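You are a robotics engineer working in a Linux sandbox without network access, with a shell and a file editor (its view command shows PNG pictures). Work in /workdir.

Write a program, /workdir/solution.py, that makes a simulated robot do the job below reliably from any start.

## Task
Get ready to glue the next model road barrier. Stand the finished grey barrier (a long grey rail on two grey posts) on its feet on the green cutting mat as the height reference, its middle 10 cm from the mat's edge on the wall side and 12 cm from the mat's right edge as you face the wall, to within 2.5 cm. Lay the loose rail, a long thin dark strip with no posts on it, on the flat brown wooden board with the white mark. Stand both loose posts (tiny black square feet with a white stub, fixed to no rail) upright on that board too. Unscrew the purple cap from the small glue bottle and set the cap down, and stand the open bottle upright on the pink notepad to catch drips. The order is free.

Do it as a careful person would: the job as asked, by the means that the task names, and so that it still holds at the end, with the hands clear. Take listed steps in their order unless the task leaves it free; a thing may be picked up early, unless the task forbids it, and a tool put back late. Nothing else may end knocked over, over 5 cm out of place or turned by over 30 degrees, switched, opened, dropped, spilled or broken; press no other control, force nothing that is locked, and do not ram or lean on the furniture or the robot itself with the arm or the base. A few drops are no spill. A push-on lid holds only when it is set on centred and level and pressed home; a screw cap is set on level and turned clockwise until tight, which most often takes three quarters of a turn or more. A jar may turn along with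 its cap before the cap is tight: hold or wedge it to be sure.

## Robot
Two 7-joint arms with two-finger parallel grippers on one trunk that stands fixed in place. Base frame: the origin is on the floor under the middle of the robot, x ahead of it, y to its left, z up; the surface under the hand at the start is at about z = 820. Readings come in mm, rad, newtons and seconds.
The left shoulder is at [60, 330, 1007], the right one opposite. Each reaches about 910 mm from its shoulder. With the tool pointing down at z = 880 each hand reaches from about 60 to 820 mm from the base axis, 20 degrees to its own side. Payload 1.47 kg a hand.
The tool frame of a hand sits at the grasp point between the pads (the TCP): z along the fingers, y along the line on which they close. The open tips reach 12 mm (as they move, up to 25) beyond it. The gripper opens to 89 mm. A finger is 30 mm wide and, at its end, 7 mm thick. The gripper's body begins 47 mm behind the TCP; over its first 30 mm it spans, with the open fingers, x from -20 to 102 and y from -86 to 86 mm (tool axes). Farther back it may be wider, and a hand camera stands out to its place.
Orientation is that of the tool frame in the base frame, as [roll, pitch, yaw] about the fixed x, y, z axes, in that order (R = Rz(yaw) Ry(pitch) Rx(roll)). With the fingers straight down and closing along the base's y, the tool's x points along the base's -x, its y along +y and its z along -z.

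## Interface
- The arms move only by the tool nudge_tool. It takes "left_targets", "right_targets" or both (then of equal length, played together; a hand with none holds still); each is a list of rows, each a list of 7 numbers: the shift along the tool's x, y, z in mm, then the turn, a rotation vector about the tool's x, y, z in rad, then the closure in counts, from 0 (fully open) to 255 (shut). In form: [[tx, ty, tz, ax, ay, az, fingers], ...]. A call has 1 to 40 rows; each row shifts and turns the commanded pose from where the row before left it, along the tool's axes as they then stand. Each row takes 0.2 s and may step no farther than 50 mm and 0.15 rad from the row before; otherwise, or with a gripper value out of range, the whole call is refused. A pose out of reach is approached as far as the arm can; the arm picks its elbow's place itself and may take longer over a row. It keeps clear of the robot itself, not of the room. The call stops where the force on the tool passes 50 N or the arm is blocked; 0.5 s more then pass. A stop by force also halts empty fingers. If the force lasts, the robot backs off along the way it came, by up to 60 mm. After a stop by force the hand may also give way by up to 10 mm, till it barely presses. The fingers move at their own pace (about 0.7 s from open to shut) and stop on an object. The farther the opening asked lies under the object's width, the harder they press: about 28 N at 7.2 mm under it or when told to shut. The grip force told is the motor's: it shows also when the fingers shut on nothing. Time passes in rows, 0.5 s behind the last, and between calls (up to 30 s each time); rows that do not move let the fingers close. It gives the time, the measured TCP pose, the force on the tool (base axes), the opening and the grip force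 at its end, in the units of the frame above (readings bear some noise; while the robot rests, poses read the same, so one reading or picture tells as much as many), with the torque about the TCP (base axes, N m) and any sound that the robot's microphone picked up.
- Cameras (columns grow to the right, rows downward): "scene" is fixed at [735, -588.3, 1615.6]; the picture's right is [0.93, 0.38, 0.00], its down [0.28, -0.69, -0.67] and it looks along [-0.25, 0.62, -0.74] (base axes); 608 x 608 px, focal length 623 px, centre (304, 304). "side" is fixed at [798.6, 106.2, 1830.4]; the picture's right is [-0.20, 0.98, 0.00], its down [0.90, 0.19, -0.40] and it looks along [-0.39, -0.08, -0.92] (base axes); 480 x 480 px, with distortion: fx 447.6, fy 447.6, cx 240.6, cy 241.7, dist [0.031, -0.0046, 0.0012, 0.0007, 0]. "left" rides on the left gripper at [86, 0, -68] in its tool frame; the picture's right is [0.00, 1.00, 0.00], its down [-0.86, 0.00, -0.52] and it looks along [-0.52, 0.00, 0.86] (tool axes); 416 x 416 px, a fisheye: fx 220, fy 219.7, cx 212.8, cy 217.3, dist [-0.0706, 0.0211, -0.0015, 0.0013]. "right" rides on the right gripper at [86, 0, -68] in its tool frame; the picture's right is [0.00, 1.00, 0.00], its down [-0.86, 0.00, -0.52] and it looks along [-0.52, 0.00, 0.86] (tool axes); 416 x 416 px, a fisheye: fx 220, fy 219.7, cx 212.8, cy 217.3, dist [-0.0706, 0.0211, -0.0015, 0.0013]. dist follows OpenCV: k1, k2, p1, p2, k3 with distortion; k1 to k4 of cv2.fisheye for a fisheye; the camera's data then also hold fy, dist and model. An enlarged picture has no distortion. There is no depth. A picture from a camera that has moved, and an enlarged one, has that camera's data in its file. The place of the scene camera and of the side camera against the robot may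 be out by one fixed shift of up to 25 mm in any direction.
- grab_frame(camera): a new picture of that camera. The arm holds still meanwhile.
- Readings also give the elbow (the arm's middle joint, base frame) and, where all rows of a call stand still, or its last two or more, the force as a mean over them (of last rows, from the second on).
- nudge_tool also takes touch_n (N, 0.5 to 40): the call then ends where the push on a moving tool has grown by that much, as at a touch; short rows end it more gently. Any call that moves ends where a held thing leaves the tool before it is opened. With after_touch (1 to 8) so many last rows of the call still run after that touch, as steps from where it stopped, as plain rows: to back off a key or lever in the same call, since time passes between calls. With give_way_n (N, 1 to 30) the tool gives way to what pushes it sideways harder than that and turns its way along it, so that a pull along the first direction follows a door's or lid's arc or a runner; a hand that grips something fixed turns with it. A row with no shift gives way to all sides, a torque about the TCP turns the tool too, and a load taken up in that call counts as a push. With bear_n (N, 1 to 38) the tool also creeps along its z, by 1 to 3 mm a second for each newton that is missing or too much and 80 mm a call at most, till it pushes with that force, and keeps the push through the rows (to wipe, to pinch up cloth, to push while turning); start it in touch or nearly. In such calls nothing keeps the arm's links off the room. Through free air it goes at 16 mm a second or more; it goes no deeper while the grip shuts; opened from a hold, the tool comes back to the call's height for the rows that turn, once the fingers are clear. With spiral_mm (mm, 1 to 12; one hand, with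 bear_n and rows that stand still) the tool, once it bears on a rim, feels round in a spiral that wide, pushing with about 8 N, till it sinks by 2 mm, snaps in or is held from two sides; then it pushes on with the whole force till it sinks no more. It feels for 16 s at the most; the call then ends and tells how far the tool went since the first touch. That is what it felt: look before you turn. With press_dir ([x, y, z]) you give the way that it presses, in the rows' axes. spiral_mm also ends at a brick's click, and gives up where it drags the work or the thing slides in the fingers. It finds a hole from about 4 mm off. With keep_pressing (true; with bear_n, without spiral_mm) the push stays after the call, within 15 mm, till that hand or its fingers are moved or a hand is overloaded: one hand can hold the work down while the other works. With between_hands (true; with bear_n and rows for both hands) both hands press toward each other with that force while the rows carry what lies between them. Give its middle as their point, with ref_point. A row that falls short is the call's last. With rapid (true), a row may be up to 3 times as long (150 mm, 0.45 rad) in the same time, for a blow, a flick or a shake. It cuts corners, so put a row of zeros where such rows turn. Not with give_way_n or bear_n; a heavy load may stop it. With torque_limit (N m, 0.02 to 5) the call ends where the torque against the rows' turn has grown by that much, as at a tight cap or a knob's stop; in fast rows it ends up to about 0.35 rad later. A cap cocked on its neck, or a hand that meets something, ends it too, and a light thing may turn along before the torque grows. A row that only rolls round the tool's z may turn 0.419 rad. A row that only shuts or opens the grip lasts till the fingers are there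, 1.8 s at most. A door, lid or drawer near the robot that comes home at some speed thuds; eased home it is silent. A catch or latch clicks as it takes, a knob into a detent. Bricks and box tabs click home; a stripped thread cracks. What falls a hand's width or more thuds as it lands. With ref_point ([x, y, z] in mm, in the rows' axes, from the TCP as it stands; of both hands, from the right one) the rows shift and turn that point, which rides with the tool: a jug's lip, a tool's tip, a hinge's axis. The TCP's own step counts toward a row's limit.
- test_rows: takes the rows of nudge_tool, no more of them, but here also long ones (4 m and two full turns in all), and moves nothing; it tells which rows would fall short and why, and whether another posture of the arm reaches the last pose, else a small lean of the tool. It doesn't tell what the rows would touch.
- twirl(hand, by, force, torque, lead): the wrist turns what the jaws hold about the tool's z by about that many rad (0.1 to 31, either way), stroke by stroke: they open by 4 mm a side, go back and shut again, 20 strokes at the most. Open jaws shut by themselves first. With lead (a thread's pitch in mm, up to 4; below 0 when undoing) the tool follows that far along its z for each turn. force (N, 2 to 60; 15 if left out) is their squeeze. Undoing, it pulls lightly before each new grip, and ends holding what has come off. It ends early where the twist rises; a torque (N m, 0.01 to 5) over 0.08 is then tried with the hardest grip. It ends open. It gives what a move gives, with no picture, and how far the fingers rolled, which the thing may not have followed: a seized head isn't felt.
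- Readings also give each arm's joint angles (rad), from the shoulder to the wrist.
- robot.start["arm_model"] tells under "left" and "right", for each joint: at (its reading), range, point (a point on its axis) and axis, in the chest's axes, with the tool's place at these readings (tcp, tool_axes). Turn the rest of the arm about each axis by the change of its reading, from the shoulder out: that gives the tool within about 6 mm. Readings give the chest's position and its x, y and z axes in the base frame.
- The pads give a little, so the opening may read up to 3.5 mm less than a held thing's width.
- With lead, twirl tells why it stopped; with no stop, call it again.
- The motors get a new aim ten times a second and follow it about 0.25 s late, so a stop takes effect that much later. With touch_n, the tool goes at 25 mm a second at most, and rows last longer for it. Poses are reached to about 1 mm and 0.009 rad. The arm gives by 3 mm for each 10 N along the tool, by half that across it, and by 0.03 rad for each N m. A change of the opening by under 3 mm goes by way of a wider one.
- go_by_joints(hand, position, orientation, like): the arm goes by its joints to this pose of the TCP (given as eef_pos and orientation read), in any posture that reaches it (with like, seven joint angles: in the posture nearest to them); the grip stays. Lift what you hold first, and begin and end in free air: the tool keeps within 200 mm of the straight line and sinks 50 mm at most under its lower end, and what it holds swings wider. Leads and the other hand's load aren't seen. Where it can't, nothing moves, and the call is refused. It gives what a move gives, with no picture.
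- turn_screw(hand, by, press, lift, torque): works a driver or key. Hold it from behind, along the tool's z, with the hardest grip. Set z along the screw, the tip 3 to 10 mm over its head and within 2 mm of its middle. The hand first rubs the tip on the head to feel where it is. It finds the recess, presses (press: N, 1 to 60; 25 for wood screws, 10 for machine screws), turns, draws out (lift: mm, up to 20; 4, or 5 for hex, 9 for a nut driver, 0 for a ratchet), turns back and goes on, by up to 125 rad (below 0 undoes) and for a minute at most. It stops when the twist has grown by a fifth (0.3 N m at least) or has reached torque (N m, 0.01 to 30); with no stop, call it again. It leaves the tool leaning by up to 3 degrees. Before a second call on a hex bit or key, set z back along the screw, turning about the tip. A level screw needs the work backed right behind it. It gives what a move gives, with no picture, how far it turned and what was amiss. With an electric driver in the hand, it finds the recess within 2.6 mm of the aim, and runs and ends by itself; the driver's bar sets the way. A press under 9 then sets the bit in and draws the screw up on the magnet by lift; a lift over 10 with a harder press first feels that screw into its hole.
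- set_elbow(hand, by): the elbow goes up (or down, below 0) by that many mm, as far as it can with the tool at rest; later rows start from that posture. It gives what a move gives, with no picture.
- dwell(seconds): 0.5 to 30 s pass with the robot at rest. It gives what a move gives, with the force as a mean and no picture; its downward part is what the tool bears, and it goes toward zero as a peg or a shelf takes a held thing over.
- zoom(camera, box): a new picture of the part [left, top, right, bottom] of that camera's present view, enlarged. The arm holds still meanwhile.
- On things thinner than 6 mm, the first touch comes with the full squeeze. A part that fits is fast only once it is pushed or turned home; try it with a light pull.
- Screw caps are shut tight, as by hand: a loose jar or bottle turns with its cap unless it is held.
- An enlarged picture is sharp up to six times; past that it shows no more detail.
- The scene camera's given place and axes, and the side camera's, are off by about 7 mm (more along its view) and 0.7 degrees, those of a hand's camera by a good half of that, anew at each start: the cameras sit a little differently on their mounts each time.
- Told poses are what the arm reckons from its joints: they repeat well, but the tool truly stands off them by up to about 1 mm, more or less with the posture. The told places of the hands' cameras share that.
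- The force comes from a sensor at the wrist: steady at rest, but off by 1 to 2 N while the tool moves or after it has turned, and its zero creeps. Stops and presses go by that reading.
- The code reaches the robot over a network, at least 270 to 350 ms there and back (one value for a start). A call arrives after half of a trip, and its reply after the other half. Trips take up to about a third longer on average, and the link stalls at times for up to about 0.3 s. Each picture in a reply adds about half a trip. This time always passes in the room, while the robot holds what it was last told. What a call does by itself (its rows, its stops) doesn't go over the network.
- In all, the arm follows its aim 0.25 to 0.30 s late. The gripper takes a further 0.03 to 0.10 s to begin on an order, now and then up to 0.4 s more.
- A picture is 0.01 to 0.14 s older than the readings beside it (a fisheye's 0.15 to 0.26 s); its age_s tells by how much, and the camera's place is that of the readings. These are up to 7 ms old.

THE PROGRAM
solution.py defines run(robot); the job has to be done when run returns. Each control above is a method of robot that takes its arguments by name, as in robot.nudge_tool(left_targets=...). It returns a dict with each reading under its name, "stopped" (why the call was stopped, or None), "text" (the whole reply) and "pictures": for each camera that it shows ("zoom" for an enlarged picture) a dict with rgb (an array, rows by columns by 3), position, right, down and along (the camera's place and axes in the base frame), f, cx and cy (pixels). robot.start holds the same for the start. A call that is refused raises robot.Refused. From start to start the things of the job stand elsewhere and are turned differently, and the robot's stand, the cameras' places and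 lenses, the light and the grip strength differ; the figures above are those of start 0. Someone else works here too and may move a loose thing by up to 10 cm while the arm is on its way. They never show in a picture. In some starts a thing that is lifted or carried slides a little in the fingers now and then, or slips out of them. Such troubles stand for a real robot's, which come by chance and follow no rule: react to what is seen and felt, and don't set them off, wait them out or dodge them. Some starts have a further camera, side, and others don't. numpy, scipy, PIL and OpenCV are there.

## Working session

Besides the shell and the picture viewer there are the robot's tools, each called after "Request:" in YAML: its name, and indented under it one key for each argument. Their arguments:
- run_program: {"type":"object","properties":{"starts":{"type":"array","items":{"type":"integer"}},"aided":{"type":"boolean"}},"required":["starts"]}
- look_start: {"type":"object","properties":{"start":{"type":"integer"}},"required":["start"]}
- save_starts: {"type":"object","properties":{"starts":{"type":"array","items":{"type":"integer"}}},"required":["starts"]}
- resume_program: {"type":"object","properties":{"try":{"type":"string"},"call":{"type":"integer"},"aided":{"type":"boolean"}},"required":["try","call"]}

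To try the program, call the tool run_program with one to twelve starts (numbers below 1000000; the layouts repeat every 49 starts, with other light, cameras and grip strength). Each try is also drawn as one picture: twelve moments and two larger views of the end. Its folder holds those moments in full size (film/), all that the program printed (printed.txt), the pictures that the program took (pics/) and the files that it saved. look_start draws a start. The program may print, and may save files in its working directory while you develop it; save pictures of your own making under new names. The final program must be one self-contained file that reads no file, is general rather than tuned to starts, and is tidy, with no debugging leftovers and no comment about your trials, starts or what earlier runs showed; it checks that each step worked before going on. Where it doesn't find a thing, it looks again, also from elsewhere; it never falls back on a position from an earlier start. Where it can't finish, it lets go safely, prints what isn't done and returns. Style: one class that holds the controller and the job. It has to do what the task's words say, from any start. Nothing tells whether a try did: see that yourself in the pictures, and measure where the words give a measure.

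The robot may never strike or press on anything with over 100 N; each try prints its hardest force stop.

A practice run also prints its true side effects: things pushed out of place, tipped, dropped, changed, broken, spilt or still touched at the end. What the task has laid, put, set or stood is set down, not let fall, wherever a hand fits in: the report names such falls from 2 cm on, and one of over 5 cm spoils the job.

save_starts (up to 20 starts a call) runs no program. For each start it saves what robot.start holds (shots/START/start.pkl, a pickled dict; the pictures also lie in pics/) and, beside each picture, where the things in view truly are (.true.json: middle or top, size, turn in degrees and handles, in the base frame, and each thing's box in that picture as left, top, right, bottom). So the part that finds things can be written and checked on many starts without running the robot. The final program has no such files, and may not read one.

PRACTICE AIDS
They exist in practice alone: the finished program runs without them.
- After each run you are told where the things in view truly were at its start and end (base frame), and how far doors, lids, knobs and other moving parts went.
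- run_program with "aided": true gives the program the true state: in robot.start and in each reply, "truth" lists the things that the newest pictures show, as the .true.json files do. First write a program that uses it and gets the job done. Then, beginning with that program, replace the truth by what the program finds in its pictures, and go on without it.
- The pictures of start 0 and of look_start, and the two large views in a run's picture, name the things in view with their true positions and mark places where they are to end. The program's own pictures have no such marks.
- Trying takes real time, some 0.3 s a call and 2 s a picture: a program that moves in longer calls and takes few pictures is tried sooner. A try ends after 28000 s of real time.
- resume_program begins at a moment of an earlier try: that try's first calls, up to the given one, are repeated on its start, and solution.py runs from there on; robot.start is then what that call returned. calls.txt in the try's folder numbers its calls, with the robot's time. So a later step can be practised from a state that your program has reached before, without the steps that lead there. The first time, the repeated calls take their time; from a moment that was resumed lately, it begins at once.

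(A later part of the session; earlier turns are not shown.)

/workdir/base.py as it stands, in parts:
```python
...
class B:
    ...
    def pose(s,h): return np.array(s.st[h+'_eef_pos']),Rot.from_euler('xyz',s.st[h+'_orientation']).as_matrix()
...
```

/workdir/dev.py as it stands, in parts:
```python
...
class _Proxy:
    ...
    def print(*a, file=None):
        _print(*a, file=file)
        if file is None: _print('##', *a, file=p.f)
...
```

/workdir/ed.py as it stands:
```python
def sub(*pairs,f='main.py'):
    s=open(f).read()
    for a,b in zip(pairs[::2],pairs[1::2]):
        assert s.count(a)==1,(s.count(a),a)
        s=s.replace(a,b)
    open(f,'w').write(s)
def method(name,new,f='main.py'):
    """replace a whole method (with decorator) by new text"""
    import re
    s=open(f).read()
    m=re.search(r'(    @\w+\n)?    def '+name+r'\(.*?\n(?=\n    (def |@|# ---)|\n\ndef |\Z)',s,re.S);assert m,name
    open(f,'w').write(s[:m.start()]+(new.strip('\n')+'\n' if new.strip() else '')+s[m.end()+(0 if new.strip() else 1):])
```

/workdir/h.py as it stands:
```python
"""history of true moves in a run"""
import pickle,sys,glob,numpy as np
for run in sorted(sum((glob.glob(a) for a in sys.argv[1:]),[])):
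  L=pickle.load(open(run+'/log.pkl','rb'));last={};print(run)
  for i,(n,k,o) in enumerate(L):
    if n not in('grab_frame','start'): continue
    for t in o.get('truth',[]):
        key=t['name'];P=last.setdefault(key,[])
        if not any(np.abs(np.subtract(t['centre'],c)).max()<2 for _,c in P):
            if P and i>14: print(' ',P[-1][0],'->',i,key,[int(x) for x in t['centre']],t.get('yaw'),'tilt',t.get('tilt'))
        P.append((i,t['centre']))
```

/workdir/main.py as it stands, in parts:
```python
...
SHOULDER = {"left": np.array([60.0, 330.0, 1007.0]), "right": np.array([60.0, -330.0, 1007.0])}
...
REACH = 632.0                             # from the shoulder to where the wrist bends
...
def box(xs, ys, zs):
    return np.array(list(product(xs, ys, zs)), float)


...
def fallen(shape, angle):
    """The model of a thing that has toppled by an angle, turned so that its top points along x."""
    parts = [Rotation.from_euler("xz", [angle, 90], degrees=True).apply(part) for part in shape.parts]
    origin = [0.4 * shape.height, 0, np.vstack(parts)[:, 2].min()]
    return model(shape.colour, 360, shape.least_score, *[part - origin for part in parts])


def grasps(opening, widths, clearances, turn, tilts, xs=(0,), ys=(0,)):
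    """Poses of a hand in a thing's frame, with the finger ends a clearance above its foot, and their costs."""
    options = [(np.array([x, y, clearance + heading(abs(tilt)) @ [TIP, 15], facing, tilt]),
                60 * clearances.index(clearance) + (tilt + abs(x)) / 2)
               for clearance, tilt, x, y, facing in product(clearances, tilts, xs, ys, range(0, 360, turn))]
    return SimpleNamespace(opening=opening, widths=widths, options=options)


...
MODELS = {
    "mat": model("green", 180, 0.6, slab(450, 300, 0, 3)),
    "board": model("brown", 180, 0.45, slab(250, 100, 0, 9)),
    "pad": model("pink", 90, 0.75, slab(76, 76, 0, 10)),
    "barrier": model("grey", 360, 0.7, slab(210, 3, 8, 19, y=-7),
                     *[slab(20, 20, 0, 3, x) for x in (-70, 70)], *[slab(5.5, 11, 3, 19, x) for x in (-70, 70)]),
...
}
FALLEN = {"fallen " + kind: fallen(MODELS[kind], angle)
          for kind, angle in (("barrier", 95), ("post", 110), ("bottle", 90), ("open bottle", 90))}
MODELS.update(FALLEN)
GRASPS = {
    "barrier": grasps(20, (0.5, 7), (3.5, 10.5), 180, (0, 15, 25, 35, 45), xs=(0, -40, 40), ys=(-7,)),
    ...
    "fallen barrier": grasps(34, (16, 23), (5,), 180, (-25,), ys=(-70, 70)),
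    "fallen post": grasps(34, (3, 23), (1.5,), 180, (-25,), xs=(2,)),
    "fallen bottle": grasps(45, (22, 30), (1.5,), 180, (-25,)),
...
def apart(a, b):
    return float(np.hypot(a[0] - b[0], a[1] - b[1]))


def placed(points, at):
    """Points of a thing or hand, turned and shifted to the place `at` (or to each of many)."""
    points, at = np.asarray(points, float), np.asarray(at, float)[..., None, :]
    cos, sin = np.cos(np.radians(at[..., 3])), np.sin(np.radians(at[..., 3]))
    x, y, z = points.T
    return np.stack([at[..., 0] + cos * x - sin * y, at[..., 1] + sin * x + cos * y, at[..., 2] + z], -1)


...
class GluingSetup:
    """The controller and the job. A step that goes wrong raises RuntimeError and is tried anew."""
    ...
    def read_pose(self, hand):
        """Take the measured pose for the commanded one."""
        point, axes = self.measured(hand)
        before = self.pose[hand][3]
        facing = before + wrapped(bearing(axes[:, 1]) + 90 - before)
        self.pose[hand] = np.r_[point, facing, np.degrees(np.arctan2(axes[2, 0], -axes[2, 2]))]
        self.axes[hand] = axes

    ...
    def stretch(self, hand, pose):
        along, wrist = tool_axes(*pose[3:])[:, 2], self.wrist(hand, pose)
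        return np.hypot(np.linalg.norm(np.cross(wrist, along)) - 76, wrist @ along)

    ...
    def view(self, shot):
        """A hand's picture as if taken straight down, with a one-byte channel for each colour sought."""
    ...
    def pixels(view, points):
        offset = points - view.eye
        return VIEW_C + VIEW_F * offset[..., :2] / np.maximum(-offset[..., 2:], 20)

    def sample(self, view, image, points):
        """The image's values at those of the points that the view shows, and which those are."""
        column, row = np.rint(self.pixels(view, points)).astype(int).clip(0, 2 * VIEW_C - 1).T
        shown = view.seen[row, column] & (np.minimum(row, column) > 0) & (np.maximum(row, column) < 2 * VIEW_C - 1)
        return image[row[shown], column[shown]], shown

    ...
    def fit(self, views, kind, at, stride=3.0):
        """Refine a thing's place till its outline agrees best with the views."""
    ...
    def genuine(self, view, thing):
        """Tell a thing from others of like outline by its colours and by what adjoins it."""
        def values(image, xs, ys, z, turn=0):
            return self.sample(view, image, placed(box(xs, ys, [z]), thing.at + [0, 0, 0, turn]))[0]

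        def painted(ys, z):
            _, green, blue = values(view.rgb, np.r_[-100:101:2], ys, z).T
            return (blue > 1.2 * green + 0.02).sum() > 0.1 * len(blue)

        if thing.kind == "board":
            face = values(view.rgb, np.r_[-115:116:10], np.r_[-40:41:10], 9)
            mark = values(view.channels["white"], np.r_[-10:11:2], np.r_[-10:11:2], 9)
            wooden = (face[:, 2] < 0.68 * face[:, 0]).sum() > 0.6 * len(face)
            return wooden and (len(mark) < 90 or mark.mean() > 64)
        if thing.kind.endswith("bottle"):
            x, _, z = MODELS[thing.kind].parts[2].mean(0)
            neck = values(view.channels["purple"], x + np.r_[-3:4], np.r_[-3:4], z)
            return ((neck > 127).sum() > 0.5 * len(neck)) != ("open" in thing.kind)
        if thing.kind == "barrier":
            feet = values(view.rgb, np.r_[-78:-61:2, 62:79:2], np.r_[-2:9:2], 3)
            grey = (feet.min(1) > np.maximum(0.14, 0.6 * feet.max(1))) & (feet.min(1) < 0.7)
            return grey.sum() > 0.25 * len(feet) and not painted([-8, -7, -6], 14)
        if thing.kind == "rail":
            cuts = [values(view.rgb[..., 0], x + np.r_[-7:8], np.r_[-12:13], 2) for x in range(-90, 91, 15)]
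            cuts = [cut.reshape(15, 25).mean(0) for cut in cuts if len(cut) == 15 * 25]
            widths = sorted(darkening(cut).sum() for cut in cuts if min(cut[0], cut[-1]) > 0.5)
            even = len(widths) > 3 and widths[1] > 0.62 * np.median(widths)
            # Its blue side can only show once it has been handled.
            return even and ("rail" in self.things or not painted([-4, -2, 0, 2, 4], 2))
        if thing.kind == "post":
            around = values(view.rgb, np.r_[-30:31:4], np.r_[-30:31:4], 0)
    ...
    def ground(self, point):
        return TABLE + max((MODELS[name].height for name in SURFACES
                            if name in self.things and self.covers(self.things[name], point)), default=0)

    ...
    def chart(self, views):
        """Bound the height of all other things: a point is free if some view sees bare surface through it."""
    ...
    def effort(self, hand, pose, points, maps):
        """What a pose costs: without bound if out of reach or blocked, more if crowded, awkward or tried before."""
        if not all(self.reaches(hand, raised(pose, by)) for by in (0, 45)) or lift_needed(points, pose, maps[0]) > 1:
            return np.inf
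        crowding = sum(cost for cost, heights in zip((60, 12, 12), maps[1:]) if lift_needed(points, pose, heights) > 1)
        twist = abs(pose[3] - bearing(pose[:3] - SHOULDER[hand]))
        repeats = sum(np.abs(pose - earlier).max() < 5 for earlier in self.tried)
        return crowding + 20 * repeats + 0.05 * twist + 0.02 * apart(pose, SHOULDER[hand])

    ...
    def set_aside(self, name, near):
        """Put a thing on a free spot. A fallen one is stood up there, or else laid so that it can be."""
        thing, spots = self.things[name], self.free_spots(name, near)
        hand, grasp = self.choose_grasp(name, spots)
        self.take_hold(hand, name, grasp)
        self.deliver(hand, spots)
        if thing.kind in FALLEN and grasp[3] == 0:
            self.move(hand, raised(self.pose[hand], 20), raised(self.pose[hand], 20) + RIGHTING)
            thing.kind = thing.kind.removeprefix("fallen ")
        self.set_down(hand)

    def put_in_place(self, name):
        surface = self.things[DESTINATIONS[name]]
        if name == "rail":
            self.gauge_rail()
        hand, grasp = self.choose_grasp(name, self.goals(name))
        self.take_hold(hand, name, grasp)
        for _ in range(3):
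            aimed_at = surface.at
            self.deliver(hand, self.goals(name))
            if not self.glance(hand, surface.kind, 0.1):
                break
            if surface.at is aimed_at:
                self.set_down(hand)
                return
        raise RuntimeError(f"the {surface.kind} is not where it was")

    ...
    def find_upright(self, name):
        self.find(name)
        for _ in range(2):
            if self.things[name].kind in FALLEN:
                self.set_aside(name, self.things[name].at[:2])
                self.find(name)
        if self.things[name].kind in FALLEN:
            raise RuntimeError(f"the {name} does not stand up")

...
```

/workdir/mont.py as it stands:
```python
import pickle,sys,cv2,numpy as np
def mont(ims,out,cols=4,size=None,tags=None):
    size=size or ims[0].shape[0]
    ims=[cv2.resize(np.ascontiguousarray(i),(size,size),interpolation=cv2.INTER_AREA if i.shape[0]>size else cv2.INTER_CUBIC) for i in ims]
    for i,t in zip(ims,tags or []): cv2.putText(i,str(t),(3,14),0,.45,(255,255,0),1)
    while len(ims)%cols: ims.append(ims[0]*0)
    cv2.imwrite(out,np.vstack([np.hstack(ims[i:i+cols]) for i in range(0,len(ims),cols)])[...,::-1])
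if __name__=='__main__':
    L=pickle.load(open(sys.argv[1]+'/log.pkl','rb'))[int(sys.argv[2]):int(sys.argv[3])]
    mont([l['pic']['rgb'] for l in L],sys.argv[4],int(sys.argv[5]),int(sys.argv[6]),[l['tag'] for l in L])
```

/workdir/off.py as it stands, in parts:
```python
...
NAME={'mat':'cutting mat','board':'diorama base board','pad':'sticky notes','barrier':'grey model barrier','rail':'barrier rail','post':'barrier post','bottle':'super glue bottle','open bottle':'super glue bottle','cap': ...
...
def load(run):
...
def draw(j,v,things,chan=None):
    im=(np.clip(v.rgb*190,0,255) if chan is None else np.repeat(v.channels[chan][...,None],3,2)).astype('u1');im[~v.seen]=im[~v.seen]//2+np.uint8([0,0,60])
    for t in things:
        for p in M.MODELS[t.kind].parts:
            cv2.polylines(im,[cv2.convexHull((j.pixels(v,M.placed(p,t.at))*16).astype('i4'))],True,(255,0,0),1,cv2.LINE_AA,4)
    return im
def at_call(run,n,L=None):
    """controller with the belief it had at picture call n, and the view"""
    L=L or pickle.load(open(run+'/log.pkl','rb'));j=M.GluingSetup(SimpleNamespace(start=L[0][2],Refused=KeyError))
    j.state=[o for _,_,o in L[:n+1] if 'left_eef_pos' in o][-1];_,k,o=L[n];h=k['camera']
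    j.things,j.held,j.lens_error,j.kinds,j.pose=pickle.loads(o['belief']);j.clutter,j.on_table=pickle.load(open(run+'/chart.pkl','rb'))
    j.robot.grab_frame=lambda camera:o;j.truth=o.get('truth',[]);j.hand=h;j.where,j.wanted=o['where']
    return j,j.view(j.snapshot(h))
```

View /workdir/my/a.png

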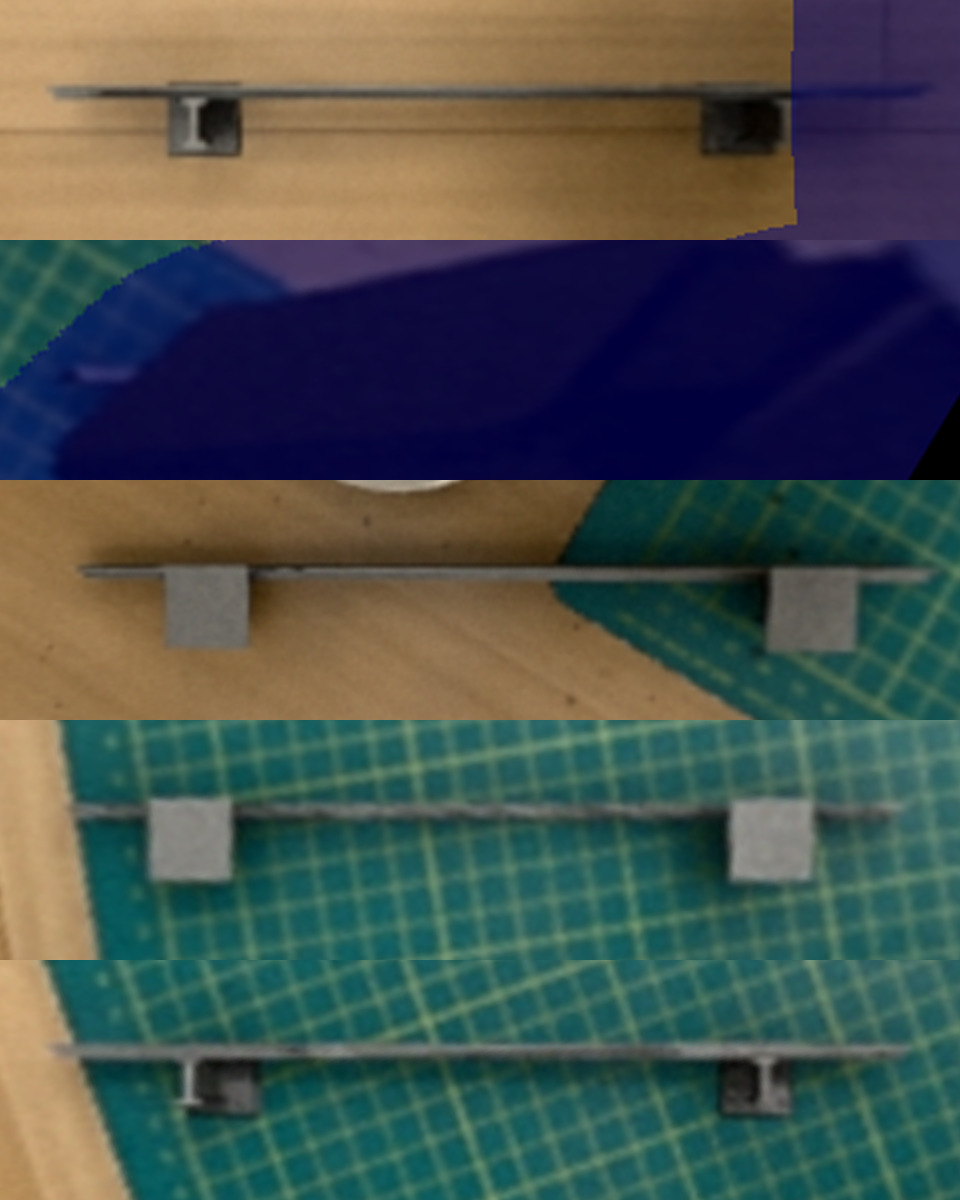

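```bash
cd /workdir && cp main.py my/main_v7.py && cat > u1.py <<'E'
from off import *
from multiprocessing import Pool
def one(run):
    L=pickle.load(open(run+'/log.pkl','rb'));out=[]
    for n,(nm,k,o) in enumerate(L):
        if nm!='grab_frame' or o['where'][1]!='barrier': continue
        j,v=at_call(run,n,L);T=[x for x in j.truth if x['name']==NAME['barrier']]
        if not T: continue
        T=T[0]
        f=max([j.fit([v],'barrier',[*T['centre'][:2],j.ground(np.array(T['centre'])),T['yaw']+d]) for d in (0,180)],key=lambda f:f.score)
        if f.share<.35: continue
        r=[]
        for x in(-70,70):
            a=j.sample(v,v.rgb[...,1],M.placed(M.box(x+np.r_[-6:7],np.r_[-5:7],[19]),f.at))[0]
            r.append(a.std()/(a.mean()+.05) if len(a)>100 else np.nan)
        out.append((run,n,T['tilt'],round(f.score,2),np.round(r,2).tolist()))
    return out
if __name__=='__main__':
    R=sum(Pool(6).map(one,sorted(sum((glob.glob(a) for a in sys.argv[1:]),[]))),[])
    for r in sorted(R,key=lambda r:np.nanmax(r[4]))[:22]: print(r)
    print(len(R))
E
nproc; timeout 550 python3 u1.py 'runs/01[5-9]_*' 'runs/020_*' 2>&1 | tail -30
```

```text
2
('runs/020_start59', 52, 180, np.float64(0.68), [0.019999999552965164, 0.019999999552965164])
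('runs/020_start59', 35, 175, np.float64(0.71), [0.019999999552965164, 0.07000000029802322])
('runs/020_start57', 37, 93, np.float64(0.72), [nan, 0.08])
('runs/016_start51', 374, 93, np.float64(0.8), [0.11999999731779099, 0.09000000357627869])
('runs/016_start51', 376, 93, np.float64(0.75), [0.11999999731779099, 0.07000000029802322])
('runs/016_start51', 330, 93, np.float64(0.79), [0.12999999523162842, 0.10000000149011612])
('runs/016_start51', 332, 93, np.float64(0.74), [0.14000000059604645, 0.07999999821186066])
('runs/016_start51', 404, 93, np.float64(0.79), [0.14000000059604645, 0.07999999821186066])
('runs/016_start57', 411, 90, np.float64(0.59), [0.18000000715255737, 0.17000000178813934])
('runs/016_start57', 36, 90, np.float64(0.6), [0.1899999976158142, 0.1899999976158142])
('runs/016_start57', 361, 90, np.float64(0.59), [0.18000000715255737, 0.1899999976158142])
('runs/016_start51', 280, 93, np.float64(0.53), [0.20000000298023224, 0.20000000298023224])
('runs/016_start57', 230, 90, np.float64(0.59), [0.18000000715255737, 0.20000000298023224])
('runs/016_start57', 329, 90, np.float64(0.59), [0.20000000298023224, 0.1899999976158142])
('runs/016_start59', 38, 91, np.float64(0.58), [0.20000000298023224, 0.18000000715255737])
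('runs/016_start59', 352, 91, np.float64(0.52), [0.20000000298023224, 0.20000000298023224])
('runs/016_start53', 34, 90, np.float64(0.56), [0.20999999344348907, 0.20999999344348907])
('runs/016_start57', 442, 90, np.float64(0.59), [0.20999999344348907, 0.1899999976158142])
('runs/016_start59', 36, 91, np.float64(0.59), [0.20999999344348907, 0.1599999964237213])
('runs/016_start55', 216, 93, np.float64(0.53), [0.1899999976158142, 0.2199999988079071])
('runs/016_start57', 327, 90, np.float64(0.56), [0.2199999988079071, 0.15000000596046448])
('runs/016_start57', 409, 90, np.float64(0.55), [0.2199999988079071, 0.18000000715255737])
200
```

```bash
cd /workdir && python3 h.py 'runs/01[3-9]_*' | grep -E "^runs|cap.*tilt [1-9][0-9]" | grep -B1 "cap" ; ls runs | cut -d_ -f1 | uniq -c
```

```text
runs/016_start51
  68 -> 100 super glue cap [476, -157, 896] -165.0 tilt 18
  139 -> 151 super glue cap [461, -269, 844] 178.0 tilt 89
  296 -> 308 super glue cap [372, -301, 834] -180.0 tilt 90
      6 005
      3 011
      6 012
      5 013
      7 014
      8 015
      6 016
      8 017
      8 018
      6 019
      4 020
```

```bash
cd /workdir && sed -i 's/for r in sorted(R,key=lambda r:np.nanmax(r\[4\]))\[:22\]/for r in sorted([r for r in R if r[2]<20],key=lambda r:np.nanmin(r[4]))[:6]/' u1.py && timeout 550 python3 u1.py 'runs/01[5-9]_*' 'runs/020_*' 2>&1 | tail -8
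cat > v5.py <<'E'
from off import *
run=sys.argv[1];L=pickle.load(open(run+'/log.pkl','rb'));ims=[];tags=[]
for n,(nm,k,o) in enumerate(L):
    if nm!='grab_frame': continue
    T=[x for x in o.get('truth',[]) if x['name']==NAME['cap'] and x['tilt']>45]
    if not T: continue
    j,v=at_call(run,n,L);c=np.array(T[0]['centre'])
    if M.apart(c,v.eye)>130: continue
    u,w=j.pixels(v,c).astype(int);R=40
    ims.append(draw(j,v,[])[w-R:w+R,u-R:u+R]);tags.append(n);print(n,T[0]['centre'],T[0]['yaw'],T[0].get('size'),v.eye)
mont(ims[:12],'my/a.png',4,300,tags[:12])
E
python3 v5.py runs/016_start51 | head -12
```

```text
('runs/015_start49', 33, 0, np.float64(0.81), [0.3700000047683716, 0.20000000298023224])
('runs/020_start51', 57, 0, np.float64(0.91), [0.49000000953674316, 0.20999999344348907])
('runs/015_start49', 18, 0, np.float64(0.88), [0.3400000035762787, 0.23999999463558197])
('runs/018_start20', 21, 0, np.float64(0.9), [0.38999998569488525, 0.25])
('runs/020_start57', 71, 0, np.float64(0.23), [nan, 0.25])
('runs/017_start98', 33, 0, np.float64(0.83), [0.4300000071525574, 0.25999999046325684])
200
296 [461.0, -269.0, 844.0] 178.0 [20.0, 20.0, 32.0] [ 460.6 -214.5 1007.4]
308 [372.0, -301.0, 834.0] -180.0 [20.0, 20.0, 32.0] [ 374.4 -302.1 1062.7]
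310 [372.0, -301.0, 834.0] -180.0 [20.0, 20.0, 32.0] [ 459.3 -245.6  986.3]
314 [372.0, -301.0, 834.0] -180.0 [20.0, 20.0, 32.0] [ 374.8 -244.9 1062.5]
316 [372.0, -301.0, 834.0] -180.0 [20.0, 20.0, 32.0] [ 460.2 -240.7  987.6]
360 [372.0, -301.0, 834.0] -180.0 [20.0, 20.0, 32.0] [ 376.4 -307.1 1063.5]
362 [372.0, -301.0, 834.0] -180.0 [20.0, 20.0, 32.0] [ 461.3 -241.7  988. ]
366 [372.0, -301.0, 834.0] -180.0 [20.0, 20.0, 32.0] [ 374.6 -238.9 1062.5]
368 [372.0, -301.0, 834.0] -180.0 [20.0, 20.0, 32.0] [ 459.3 -240.   986.8]
435 [372.0, -301.0, 834.0] -180.0 [20.0, 20.0, 32.0] [ 378.4 -306.8 1061.7]
437 [372.0, -301.0, 834.0] -180.0 [20.0, 20.0, 32.0] [ 462.  -240.3  986.3]
441 [372.0, -301.0, 834.0] -180.0 [20.0, 20.0, 32.0] [ 374.8 -240.1 1062.6]
```

View /workdir/my/a.png

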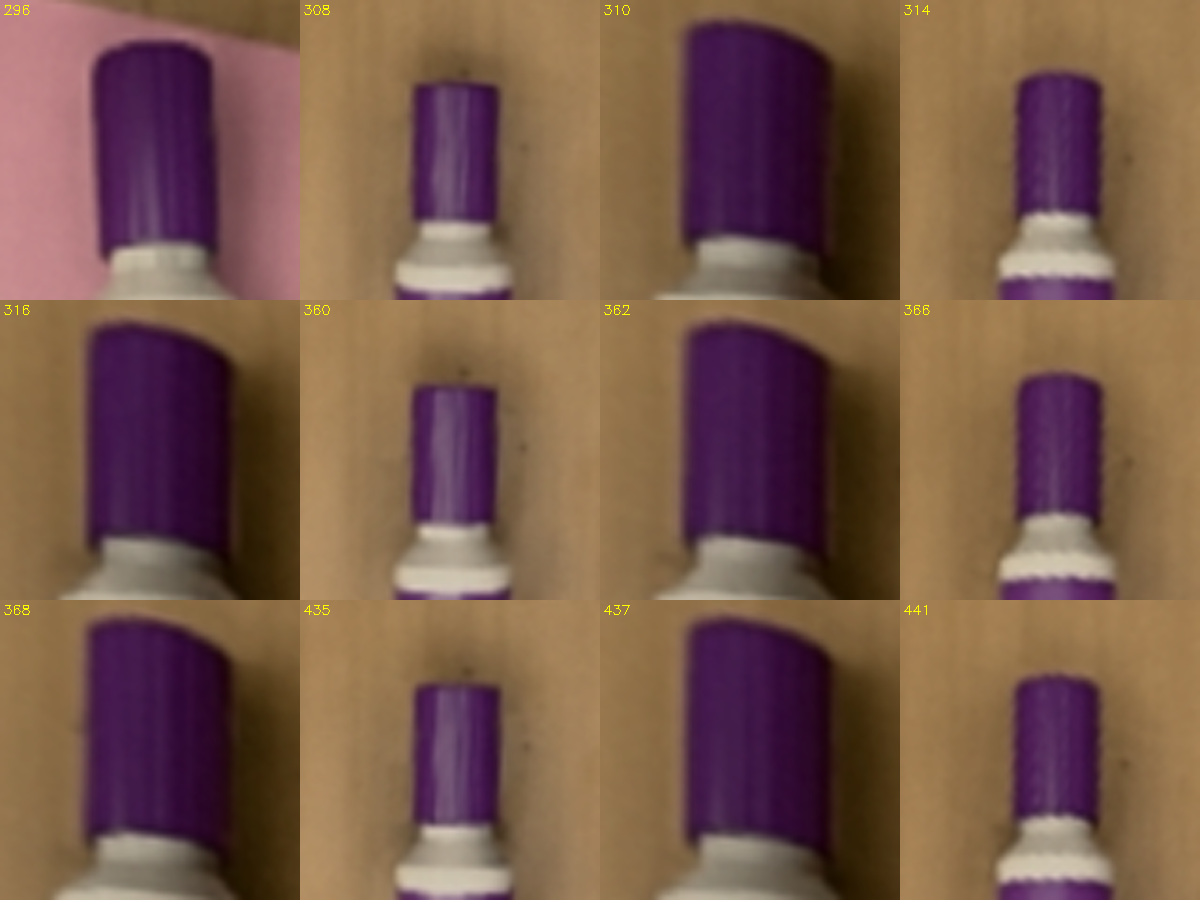

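```bash
cd /workdir && cat f1.py w.py && python3 - <<'E'
from ed import *
sub('''FALLEN = {"fallen " + kind: fallen(MODELS[kind], angle)
          for kind, angle in (("barrier", 95), ("post", 110), ("bottle", 90), ("open bottle", 90))}
MODELS.update(FALLEN)
''','''TOPPLES = {"barrier": 95, "post": 110, "bottle": 90, "open bottle": 90, "cap": 90}
MODELS.update({"fallen " + kind: fallen(MODELS[kind], angle) for kind, angle in TOPPLES.items()})
MODELS["upturned barrier"] = fallen(MODELS["barrier"], 180)
# What a quarter turn makes of each thing that is off its foot.
FALLEN = {"upturned barrier": "fallen barrier", **{"fallen " + kind: kind for kind in TOPPLES}}
''',
'''    "fallen post": grasps''','''    "upturned barrier": grasps(34, (16, 23), (2,), 180, (-25,), ys=(-70, 70)),
    "fallen cap": grasps(34, (16, 23), (1.5,), 180, (-25,), xs=(9,)),
    "fallen post": grasps''',
'''            thing.kind = thing.kind.removeprefix("fallen ")''','''            thing.kind = FALLEN[thing.kind]''',
'''        if thing.kind == "board":
            face''','''        def sole(x, y):
            plate = values(view.rgb[..., 1], x + np.r_[-5:6], y + np.r_[-5:6], 19)
            return len(plate) > 100 and plate.std() < 0.1 * (plate.mean() + 0.05)

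        if thing.kind == "board":
            face''',
'''            return grey.sum() > 0.25 * len(feet) and not painted([-8, -7, -6], 14)
''','''            return grey.sum() > 0.25 * len(feet) and not (painted([-8, -7, -6], 14) or sole(-70, 0) or sole(70, 0))
        if thing.kind == "upturned barrier":
            return sole(-8, -70) or sole(-8, 70)
''')
E
sed -i "s/^NAME.update(.*/&;NAME['upturned barrier']=NAME['barrier']/" off.py; grep -n "no way" -B12 -A14 runs/020_start59/trace.txt | cut -c1-170 | head -90
```

```text
"""posture scores at the true place for each picture in which a thing is wanted: f1.py runs"""
from off import *
for run in sorted(sum((glob.glob(a) for a in sys.argv[2:]),[])):
  L=pickle.load(open(run+'/log.pkl','rb'));seen={}
  for i,(n,k,o) in enumerate(L):
    if n!='grab_frame' or not o['where'][1] or sys.argv[1] not in o['where'][1] or 'glance' not in o['where'][0]: continue
    things,held,_,kinds,_=pickle.loads(o['belief']);name=o['where'][1];t=things[name]
    if 'fallen '+name.split()[-1] not in M.FALLEN: continue
    T=min([x for x in o['truth'] if x['name']==NAME[t.kind]],key=lambda x:M.apart(x['centre'],t.at),default=None)
    if T is None: continue
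    key=(tuple(T['centre']),o['where'][0][2]);seen[key]=seen.get(key,0)+1
    if seen[key]>2: continue
    j,v=at_call(run,i,L);out=[]
    for kind in j.guises(name):
        near=np.r_[T['centre'][:2],j.ground(np.array(T['centre'])),t.at[3]]
        F=[j.fit([v],kind,a) for a in j.guesses(v,kind,near,6)+[near] if M.apart(a,near)<50];f=max(F,key=lambda f:f.score)
        out.append(f"{kind}: {f.score:.2f} sh {f.share:.2f} {'G' if j.genuine(v,f) else '-'} {f.at-np.r_[T['centre'][:2],0,0]}")
    print(run[5:],i,o['where'][0][2][:4],'tilt',T['tilt'],'yaw',T['yaw'],*out,sep=' | ')
"""per grasp: width, slide (touch-down height against the expected), seconds lifted"""
import sys,glob,re
EXP={'barr':3,'capL':-57,'bott':10,'rail':-17,'post':9}
for run in sorted(sum((glob.glob(a) for a in sys.argv[1:]),[])):
    out=[];cur={}
    for l in open(run+'/trace.txt'):
        m=re.match(r'\d+ (\d+) (.*?) ?(\S+<\S+) ([lr]) .*?\[(.*?)\] .* w (\S+) (\S+)',l)
        if not m: continue
        t,name,fn,h,p,w,f=m.groups();z=float(p.split(',')[2]);c=cur.get(h)
        if fn=='grip<close_on' and float(f)>5: cur[h]=dict(n=name.split()[-1][:4]+h.upper(),w=w,z=z,t=int(t));out.append(cur[h])
        elif fn.startswith('carry') and c: c['w2']=w
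        elif fn=='feel_down<set_down' and c: c['dz']=z-c['z']-EXP.get(c['n'][:4],0);c['dt']=int(t)-c['t']
    if out: print(run[5:],*[f"{c['n']}{c['w']}"+(f">{c['w2']}" if abs(float(c.get('w2',c['w']))-float(c['w']))>.7 else '')+(f"({c['dz']:+.0f})" if abs(c.get('dz',0))>1.5 else '') for c in out if c['n']!='capR'],sum(c.get('dt',0) for c in out if c['n']!='capR'),'s')
112-110 269  set_down<let_go r 7  [482.7, -174.4, 999.8, 19.6, 60.1] F [0.2, -0.1, -0.1] w 44.4 0.0  
113-111 273  park<let_go r 8  [401.8, -399.4, 1030.3, 0.2, 10.1] F [0.0, 0.3, -0.3] w 44.4 0.0  
114-112 277 bottle fly<hover r 9  [428.8, -196.8, 959.9, 19.8, 15.0] F [0.2, 0.1, -0.3] w 88.7 0.1  
115-113 bottle grab_frame right glance<find
116-114 280 bottle rise<park r 2  [428.0, -196.7, 1000.6, 19.8, 15.0] F [0.3, 0.6, -0.1] w 88.7 0.1  
117-115 283 bottle park<fly r 6  [401.3, -399.5, 1030.5, 0.3, 9.9] F [0.4, 0.2, -0.3] w 88.7 0.1  
118-116 289 bottle fly<take_hold l 24  [499.3, -170.6, 881.4, -158.4, -25.1] F [-0.8, 2.2, 0.6] w 88.7 0.1  
119-117 bottle grab_frame left glance<take_hold
120-118 291 bottle close_on<take_hold l 1  [500.3, -168.6, 881.4, -158.8, -25.1] F [-0.9, 2.5, 0.5] w 88.7 0.2  
121-119 293 bottle grip<close_on l 2  [500.1, -168.9, 881.8, -158.8, -24.9] F [-0.9, 2.3, 0.3] w 44.9 0.2  
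122-120 295 bottle close_on<take_hold l 9 T [501.2, -168.5, 838.4, -158.8, -24.9] F [0.1, -0.3, -0.1] w 44.9 0.1  
123-121 297 bottle grip<close_on l 2  [500.7, -168.3, 838.1, -158.8, -24.9] F [0.4, 0.0, 0.3] w 26.9 27.7  
124:## Trouble: there is no way to carry the bottle
125-122 299  feel_down<set_down l 7 T [500.8, -168.4, 837.6, -158.8, -24.9] F [0.5, -0.3, 0.0] w 26.9 27.9 stopped in row 3 (left hand): touch 
126-123 300  feel_down<set_down l 6 T [500.8, -168.5, 837.6, -158.8, -24.9] F [0.0, 0.3, 0.4] w 26.9 27.7 stopped in row 4 (left hand): touch 
127-124 302  grip<set_down l 2  [500.7, -168.6, 837.6, -158.8, -25.2] F [0.0, 0.3, 0.0] w 44.4 0.1  
128-125 303  set_down<let_go l 4  [500.9, -168.5, 882.2, -158.8, -25.2] F [-0.3, 0.3, -0.1] w 44.4 0.1  
129-126 305  rise<park l 4  [501.0, -169.2, 1000.5, -158.9, -24.9] F [-0.1, -0.2, -0.4] w 44.4 0.1  
130-127 310  park<let_go l 22  [399.6, 399.0, 1033.0, -0.1, 10.0] F [0.3, -2.2, -0.7] w 44.4 0.0  
131-128 314 rail fly<hover l 10  [466.5, 128.4, 961.6, -26.1, 14.8] F [0.8, -2.0, -0.2] w 88.7 0.0  
132-129 rail grab_frame left glance<find
133-130 317 rail fly<hover l 8  [369.0, 288.8, 962.2, -7.3, 14.8] F [1.0, -2.5, -0.2] w 88.7 0.1  
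134-131 rail set_elbow left fly<hover
135-132 rail grab_frame left glance<find
136-133 321 rail fly<hover l 4  [419.6, 286.8, 961.6, -6.9, 14.8] F [0.8, -2.0, -0.4] w 88.7 0.0  
137-134 rail grab_frame left gauge_rail<put_in_place
138-135 323 rail fly<hover l 5  [319.9, 288.3, 961.8, -8.5, 15.1] F [0.8, -2.5, -0.2] w 88.7 0.2  
```

```bash
cd /workdir && python3 - <<'E'
from ed import *
sub('''        return crowding + 20 * repeats + 0.05 * twist + 0.02 * apart(pose, SHOULDER[hand])''',
'''        strain = max(self.stretch(hand, pose) - (REACH - 12), 0)
        return crowding + 20 * repeats + 2 * strain + 0.05 * twist + 0.02 * apart(pose, SHOULDER[hand])''')
E
(timeout 560 python3 f1.py cap 'runs/01[789]_*' 'runs/020_*' | sed 's/ sh [0-9.]*//g; s/\[[^]]*\]//g' | awk -F'|' '{split($(NF-1),a," ");split($NF,b," ");printf "%s/%s ",a[2],b[3]}'; echo) & timeout 500 python3 f1.py barrier 'runs/020_*' | sed 's/ sh [0-9.]*//g; s/\[[^]]*\]//g;s/barrier//g' > my/o.txt; wait; cat my/o.txt
```

```text
0.98/0.61 0.98/0.61 0.98/0.62 0.98/0.62 0.99/0.61 0.98/0.62 0.98/0.62 0.98/0.62 0.98/0.62 0.98/0.61 0.98/0.62 0.98/0.62 0.98/0.62 0.98/0.62 0.98/0.61 0.98/0.62 0.98/0.62 0.98/0.62 0.98/0.63 0.98/0.61 0.98/0.61 0.98/0.63 0.99/0.62 0.98/0.62 0.99/0.62 0.99/0.62 0.98/0.62 0.98/0.62 0.98/0.62 0.99/0.62 0.98/0.62 0.98/0.62 0.97/0.63 0.99/0.62 
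020_start51 | 18 | find | tilt | 0 | yaw | -90.0 | : 0.90 G  | fallen : 0.64 G  | upturned : 0.77 - 
020_start51 | 21 | take | tilt | 0 | yaw | -90.0 | : 0.91 G  | fallen : 0.62 G  | upturned : 0.76 - 
020_start51 | 34 | find | tilt | 93 | yaw | -90.0 | : 0.71 -  | fallen : 0.88 G  | upturned : 0.78 - 
020_start51 | 38 | take | tilt | 93 | yaw | -90.0 | : 0.55 G  | fallen : 0.80 G  | upturned : 0.76 - 
020_start51 | 53 | find | tilt | 0 | yaw | 90.0 | : 0.90 G  | fallen : 0.61 G  | upturned : 0.75 - 
020_start51 | 57 | take | tilt | 0 | yaw | 90.0 | : 0.91 G  | fallen : 0.58 G  | upturned : 0.75 - 
020_start51 | 73 | find | tilt | 0 | yaw | 21.0 | : 0.80 G  | fallen : 0.57 G  | upturned : 0.69 - 
020_start55 | 21 | find | tilt | 0 | yaw | -90.0 | : 0.88 G  | fallen : 0.65 G  | upturned : 0.75 - 
020_start55 | 24 | take | tilt | 0 | yaw | -90.0 | : 0.89 G  | fallen : 0.63 G  | upturned : 0.72 - 
020_start55 | 39 | find | tilt | 1 | yaw | -153.0 | : 0.83 G  | fallen : 0.68 G  | upturned : 0.73 - 
020_start55 | 41 | take | tilt | 1 | yaw | -153.0 | : 0.85 G  | fallen : 0.64 G  | upturned : 0.73 - 
020_start55 | 54 | find | tilt | 0 | yaw | -160.0 | : 0.77 G  | fallen : 0.68 G  | upturned : 0.65 - 
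020_start57 | 18 | find | tilt | 0 | yaw | -90.0 | : 0.88 G  | fallen : 0.66 G  | upturned : 0.76 - 
020_start57 | 21 | take | tilt | 0 | yaw | -90.0 | : 0.90 G  | fallen : 0.64 G  | upturned : 0.80 - 
020_start57 | 35 | find | tilt | 93 | yaw | -110.0 | : 0.74 -  | fallen : 0.89 G  | upturned : 0.81 - 
020_start57 | 37 | take | tilt | 93 | yaw | -110.0 | : 0.51 -  | fallen : 0.86 G  | upturned : 0.70 - 
020_start57 | 54 | find | tilt | 93 | yaw | 151.0 | : 0.64 -  | fallen : 0.90 G  | upturned : 0.62 - 
020_start57 | 56 | take | tilt | 93 | yaw | 151.0 | : 0.68 G  | fallen : 0.88 G  | upturned : 0.87 - 
020_start57 | 69 | find | tilt | 0 | yaw | -179.0 | : 0.87 G  | fallen : 0.71 G  | upturned : 0.76 - 
020_start57 | 71 | take | tilt | 0 | yaw | -173.0 | : 0.90 G  | fallen : 0.69 G  | upturned : 0.75 - 
020_start57 | 296 | find | tilt | 0 | yaw | -173.0 | : 0.87 G  | fallen : 0.73 G  | upturned : 0.74 - 
020_start57 | 298 | take | tilt | 0 | yaw | -173.0 | : 0.90 G  | fallen : 0.71 G  | upturned : 0.78 - 
020_start57 | 312 | find | tilt | 0 | yaw | -171.0 | : 0.80 G  | fallen : 0.64 G  | upturned : 0.70 - 
020_start59 | 19 | find | tilt | 0 | yaw | -90.0 | : 0.89 G  | fallen : 0.66 G  | upturned : 0.77 - 
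020_start59 | 22 | take | tilt | 0 | yaw | -90.0 | : 0.91 G  | fallen : 0.64 G  | upturned : 0.81 - 
020_start59 | 35 | find | tilt | 175 | yaw | -121.0 | : 0.71 -  | fallen : 0.58 G  | upturned : 0.81 G 
020_start59 | 37 | take | tilt | 175 | yaw | -121.0 | : 0.67 -  | fallen : 0.54 G  | upturned : 0.77 G 
020_start59 | 52 | find | tilt | 180 | yaw | 10.0 | : 0.68 -  | fallen : 0.62 G  | upturned : 0.78 G 
```

```bash
cd /workdir && python3 - <<'E'
from ed import *
sub('''        for _ in range(2):
            if self.things[name].kind in FALLEN:''','''        for _ in range(3):
            if self.things[name].kind in FALLEN:''')
E
cat > mkres.py <<'E'
"""mkres.py run picture_call -> hook text that restores the belief"""
import sys,pickle,zlib,base64
run,n=sys.argv[1],int(sys.argv[2]);L=pickle.load(open(run+'/log.pkl','rb'))
b=base64.b64encode(zlib.compress(pickle.dumps((L[n][2]['belief'],pickle.load(open(run+'/chart.pkl','rb')),L[0][2]['arm_model']))))
print(f'''
import pickle as _p, zlib as _z, base64 as _b
_B,_C,_A=_p.loads(_z.decompress(_b.b64decode({b!r})))
_init=GluingSetup.__init__
def _i(self,robot):
    robot.start.setdefault('arm_model',_A); _init(self,robot)
    self.things,self.held,self.lens_error,_,_=_p.loads(_B); self.clutter,self.on_table=_C
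    for h in SHOULDER: self.pose[h][3]=0; self.read_pose(h)
GluingSetup.__init__=_i; GluingSetup.survey=lambda self:None
''')
E
(cat main.py; python3 mkres.py runs/020_start59 33; echo "DROPS={'cap':1};MODE='topple'"; cat drop.py dev.py) > solution.py; wc solution.py
```

```text
 1278  7946 78201 solution.py
```

Request:
resume_program:
  try: "020_start59"
  call: 31
  aided: true

```text
start 59: the program ran to its end; ended at 599 s after 238 calls; force stops 0; side effects: super glue/cap tipped; picture: runs/021_start59/film.png
truly, at the start (base frame, mm): grey model barrier middle [378.0, -275.0, 829.0], turned -90.0 degrees; cutting mat middle [765.0, 0.0, 821.0], turned -90.0 degrees; barrier rail middle [430.0, 280.0, 852.0], turned -90.0 degrees; diorama base board middle [521.0, 101.0, 824.0], turned -93.0 degrees; super glue bottle middle [530.0, -160.0, 862.0], turned -90.0 degrees; sticky notes middle [565.0, -498.0, 825.0], turned -84.0 degrees; barrier post middle [365.0, 22.0, 829.0], turned 25.0 degrees; barrier post middle [378.0, -68.0, 829.0], turned 37.0 degrees; super glue cap middle [530.0, -160.0, 892.0], turned -90.0 degrees; sanding block middle [430.0, 280.0, 835.0], turned 0.0 degrees; pigment dish middle [650.0, -290.0, 826.0], turned -90.0 degrees; brown paint dish middle [740.0, -290.0, 826.0], turned -90.0 degrees; red paint brush middle [730.0, -360.0, 825.0], turned 0.0 degrees; scouring sponge middle [680.0, -480.0, 836.0]
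truly, at the end (base frame, mm): grey model barrier middle [815.0, -105.0, 832.0], turned -170.0 degrees; cutting mat middle [765.0, 0.0, 821.0], turned -90.0 degrees; barrier rail middle [492.0, 102.0, 831.0], turned -93.0 degrees; diorama base board middle [521.0, 101.0, 824.0], turned -93.0 degrees; super glue bottle middle [566.0, -497.0, 872.0], turned -63.0 degrees; sticky notes middle [565.0, -498.0, 825.0], turned -84.0 degrees; barrier post middle [548.0, 178.0, 838.0], turned 27.0 degrees; barrier post middle [537.0, 21.0, 838.0], turned 28.0 degrees; sanding block middle [430.0, 280.0, 835.0], turned 0.0 degrees; rusty model barrier middle [650.0, 460.0, 829.0], turned -90.0 degrees; primer spray button middle [680.0, -585.0, 972.0], slid to -0.0 (shut 0.0, open 3.0); pigment dish middle [650.0, -290.0, 826.0], turned -90.0 degrees; scouring sponge middle [680.0, -480.0, 836.0]; primer can middle [680.0, -585.0, 891.0], turned -90.0 degrees; super glue cap middle [467.0, -80.0, 836.0], turned -104.0 degrees; black pigment brush middle [730.0, -395.0, 825.0], turned 0.0 degrees
truly, parts that move: primer spray button slides from 0 (shut) to 3 (open) mm: -0 at the start, -0 to -0 on the way, -0 at the end; height gauge head slides from 0 (shut) to 95 (open) mm: 60 at the start, 60 to 60 on the way, 60 at the end
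Trouble: the barrier is no longer under the hand
Trouble: the fingers missed the barrier
Trouble: test topple cap
Everything is in its place.
```

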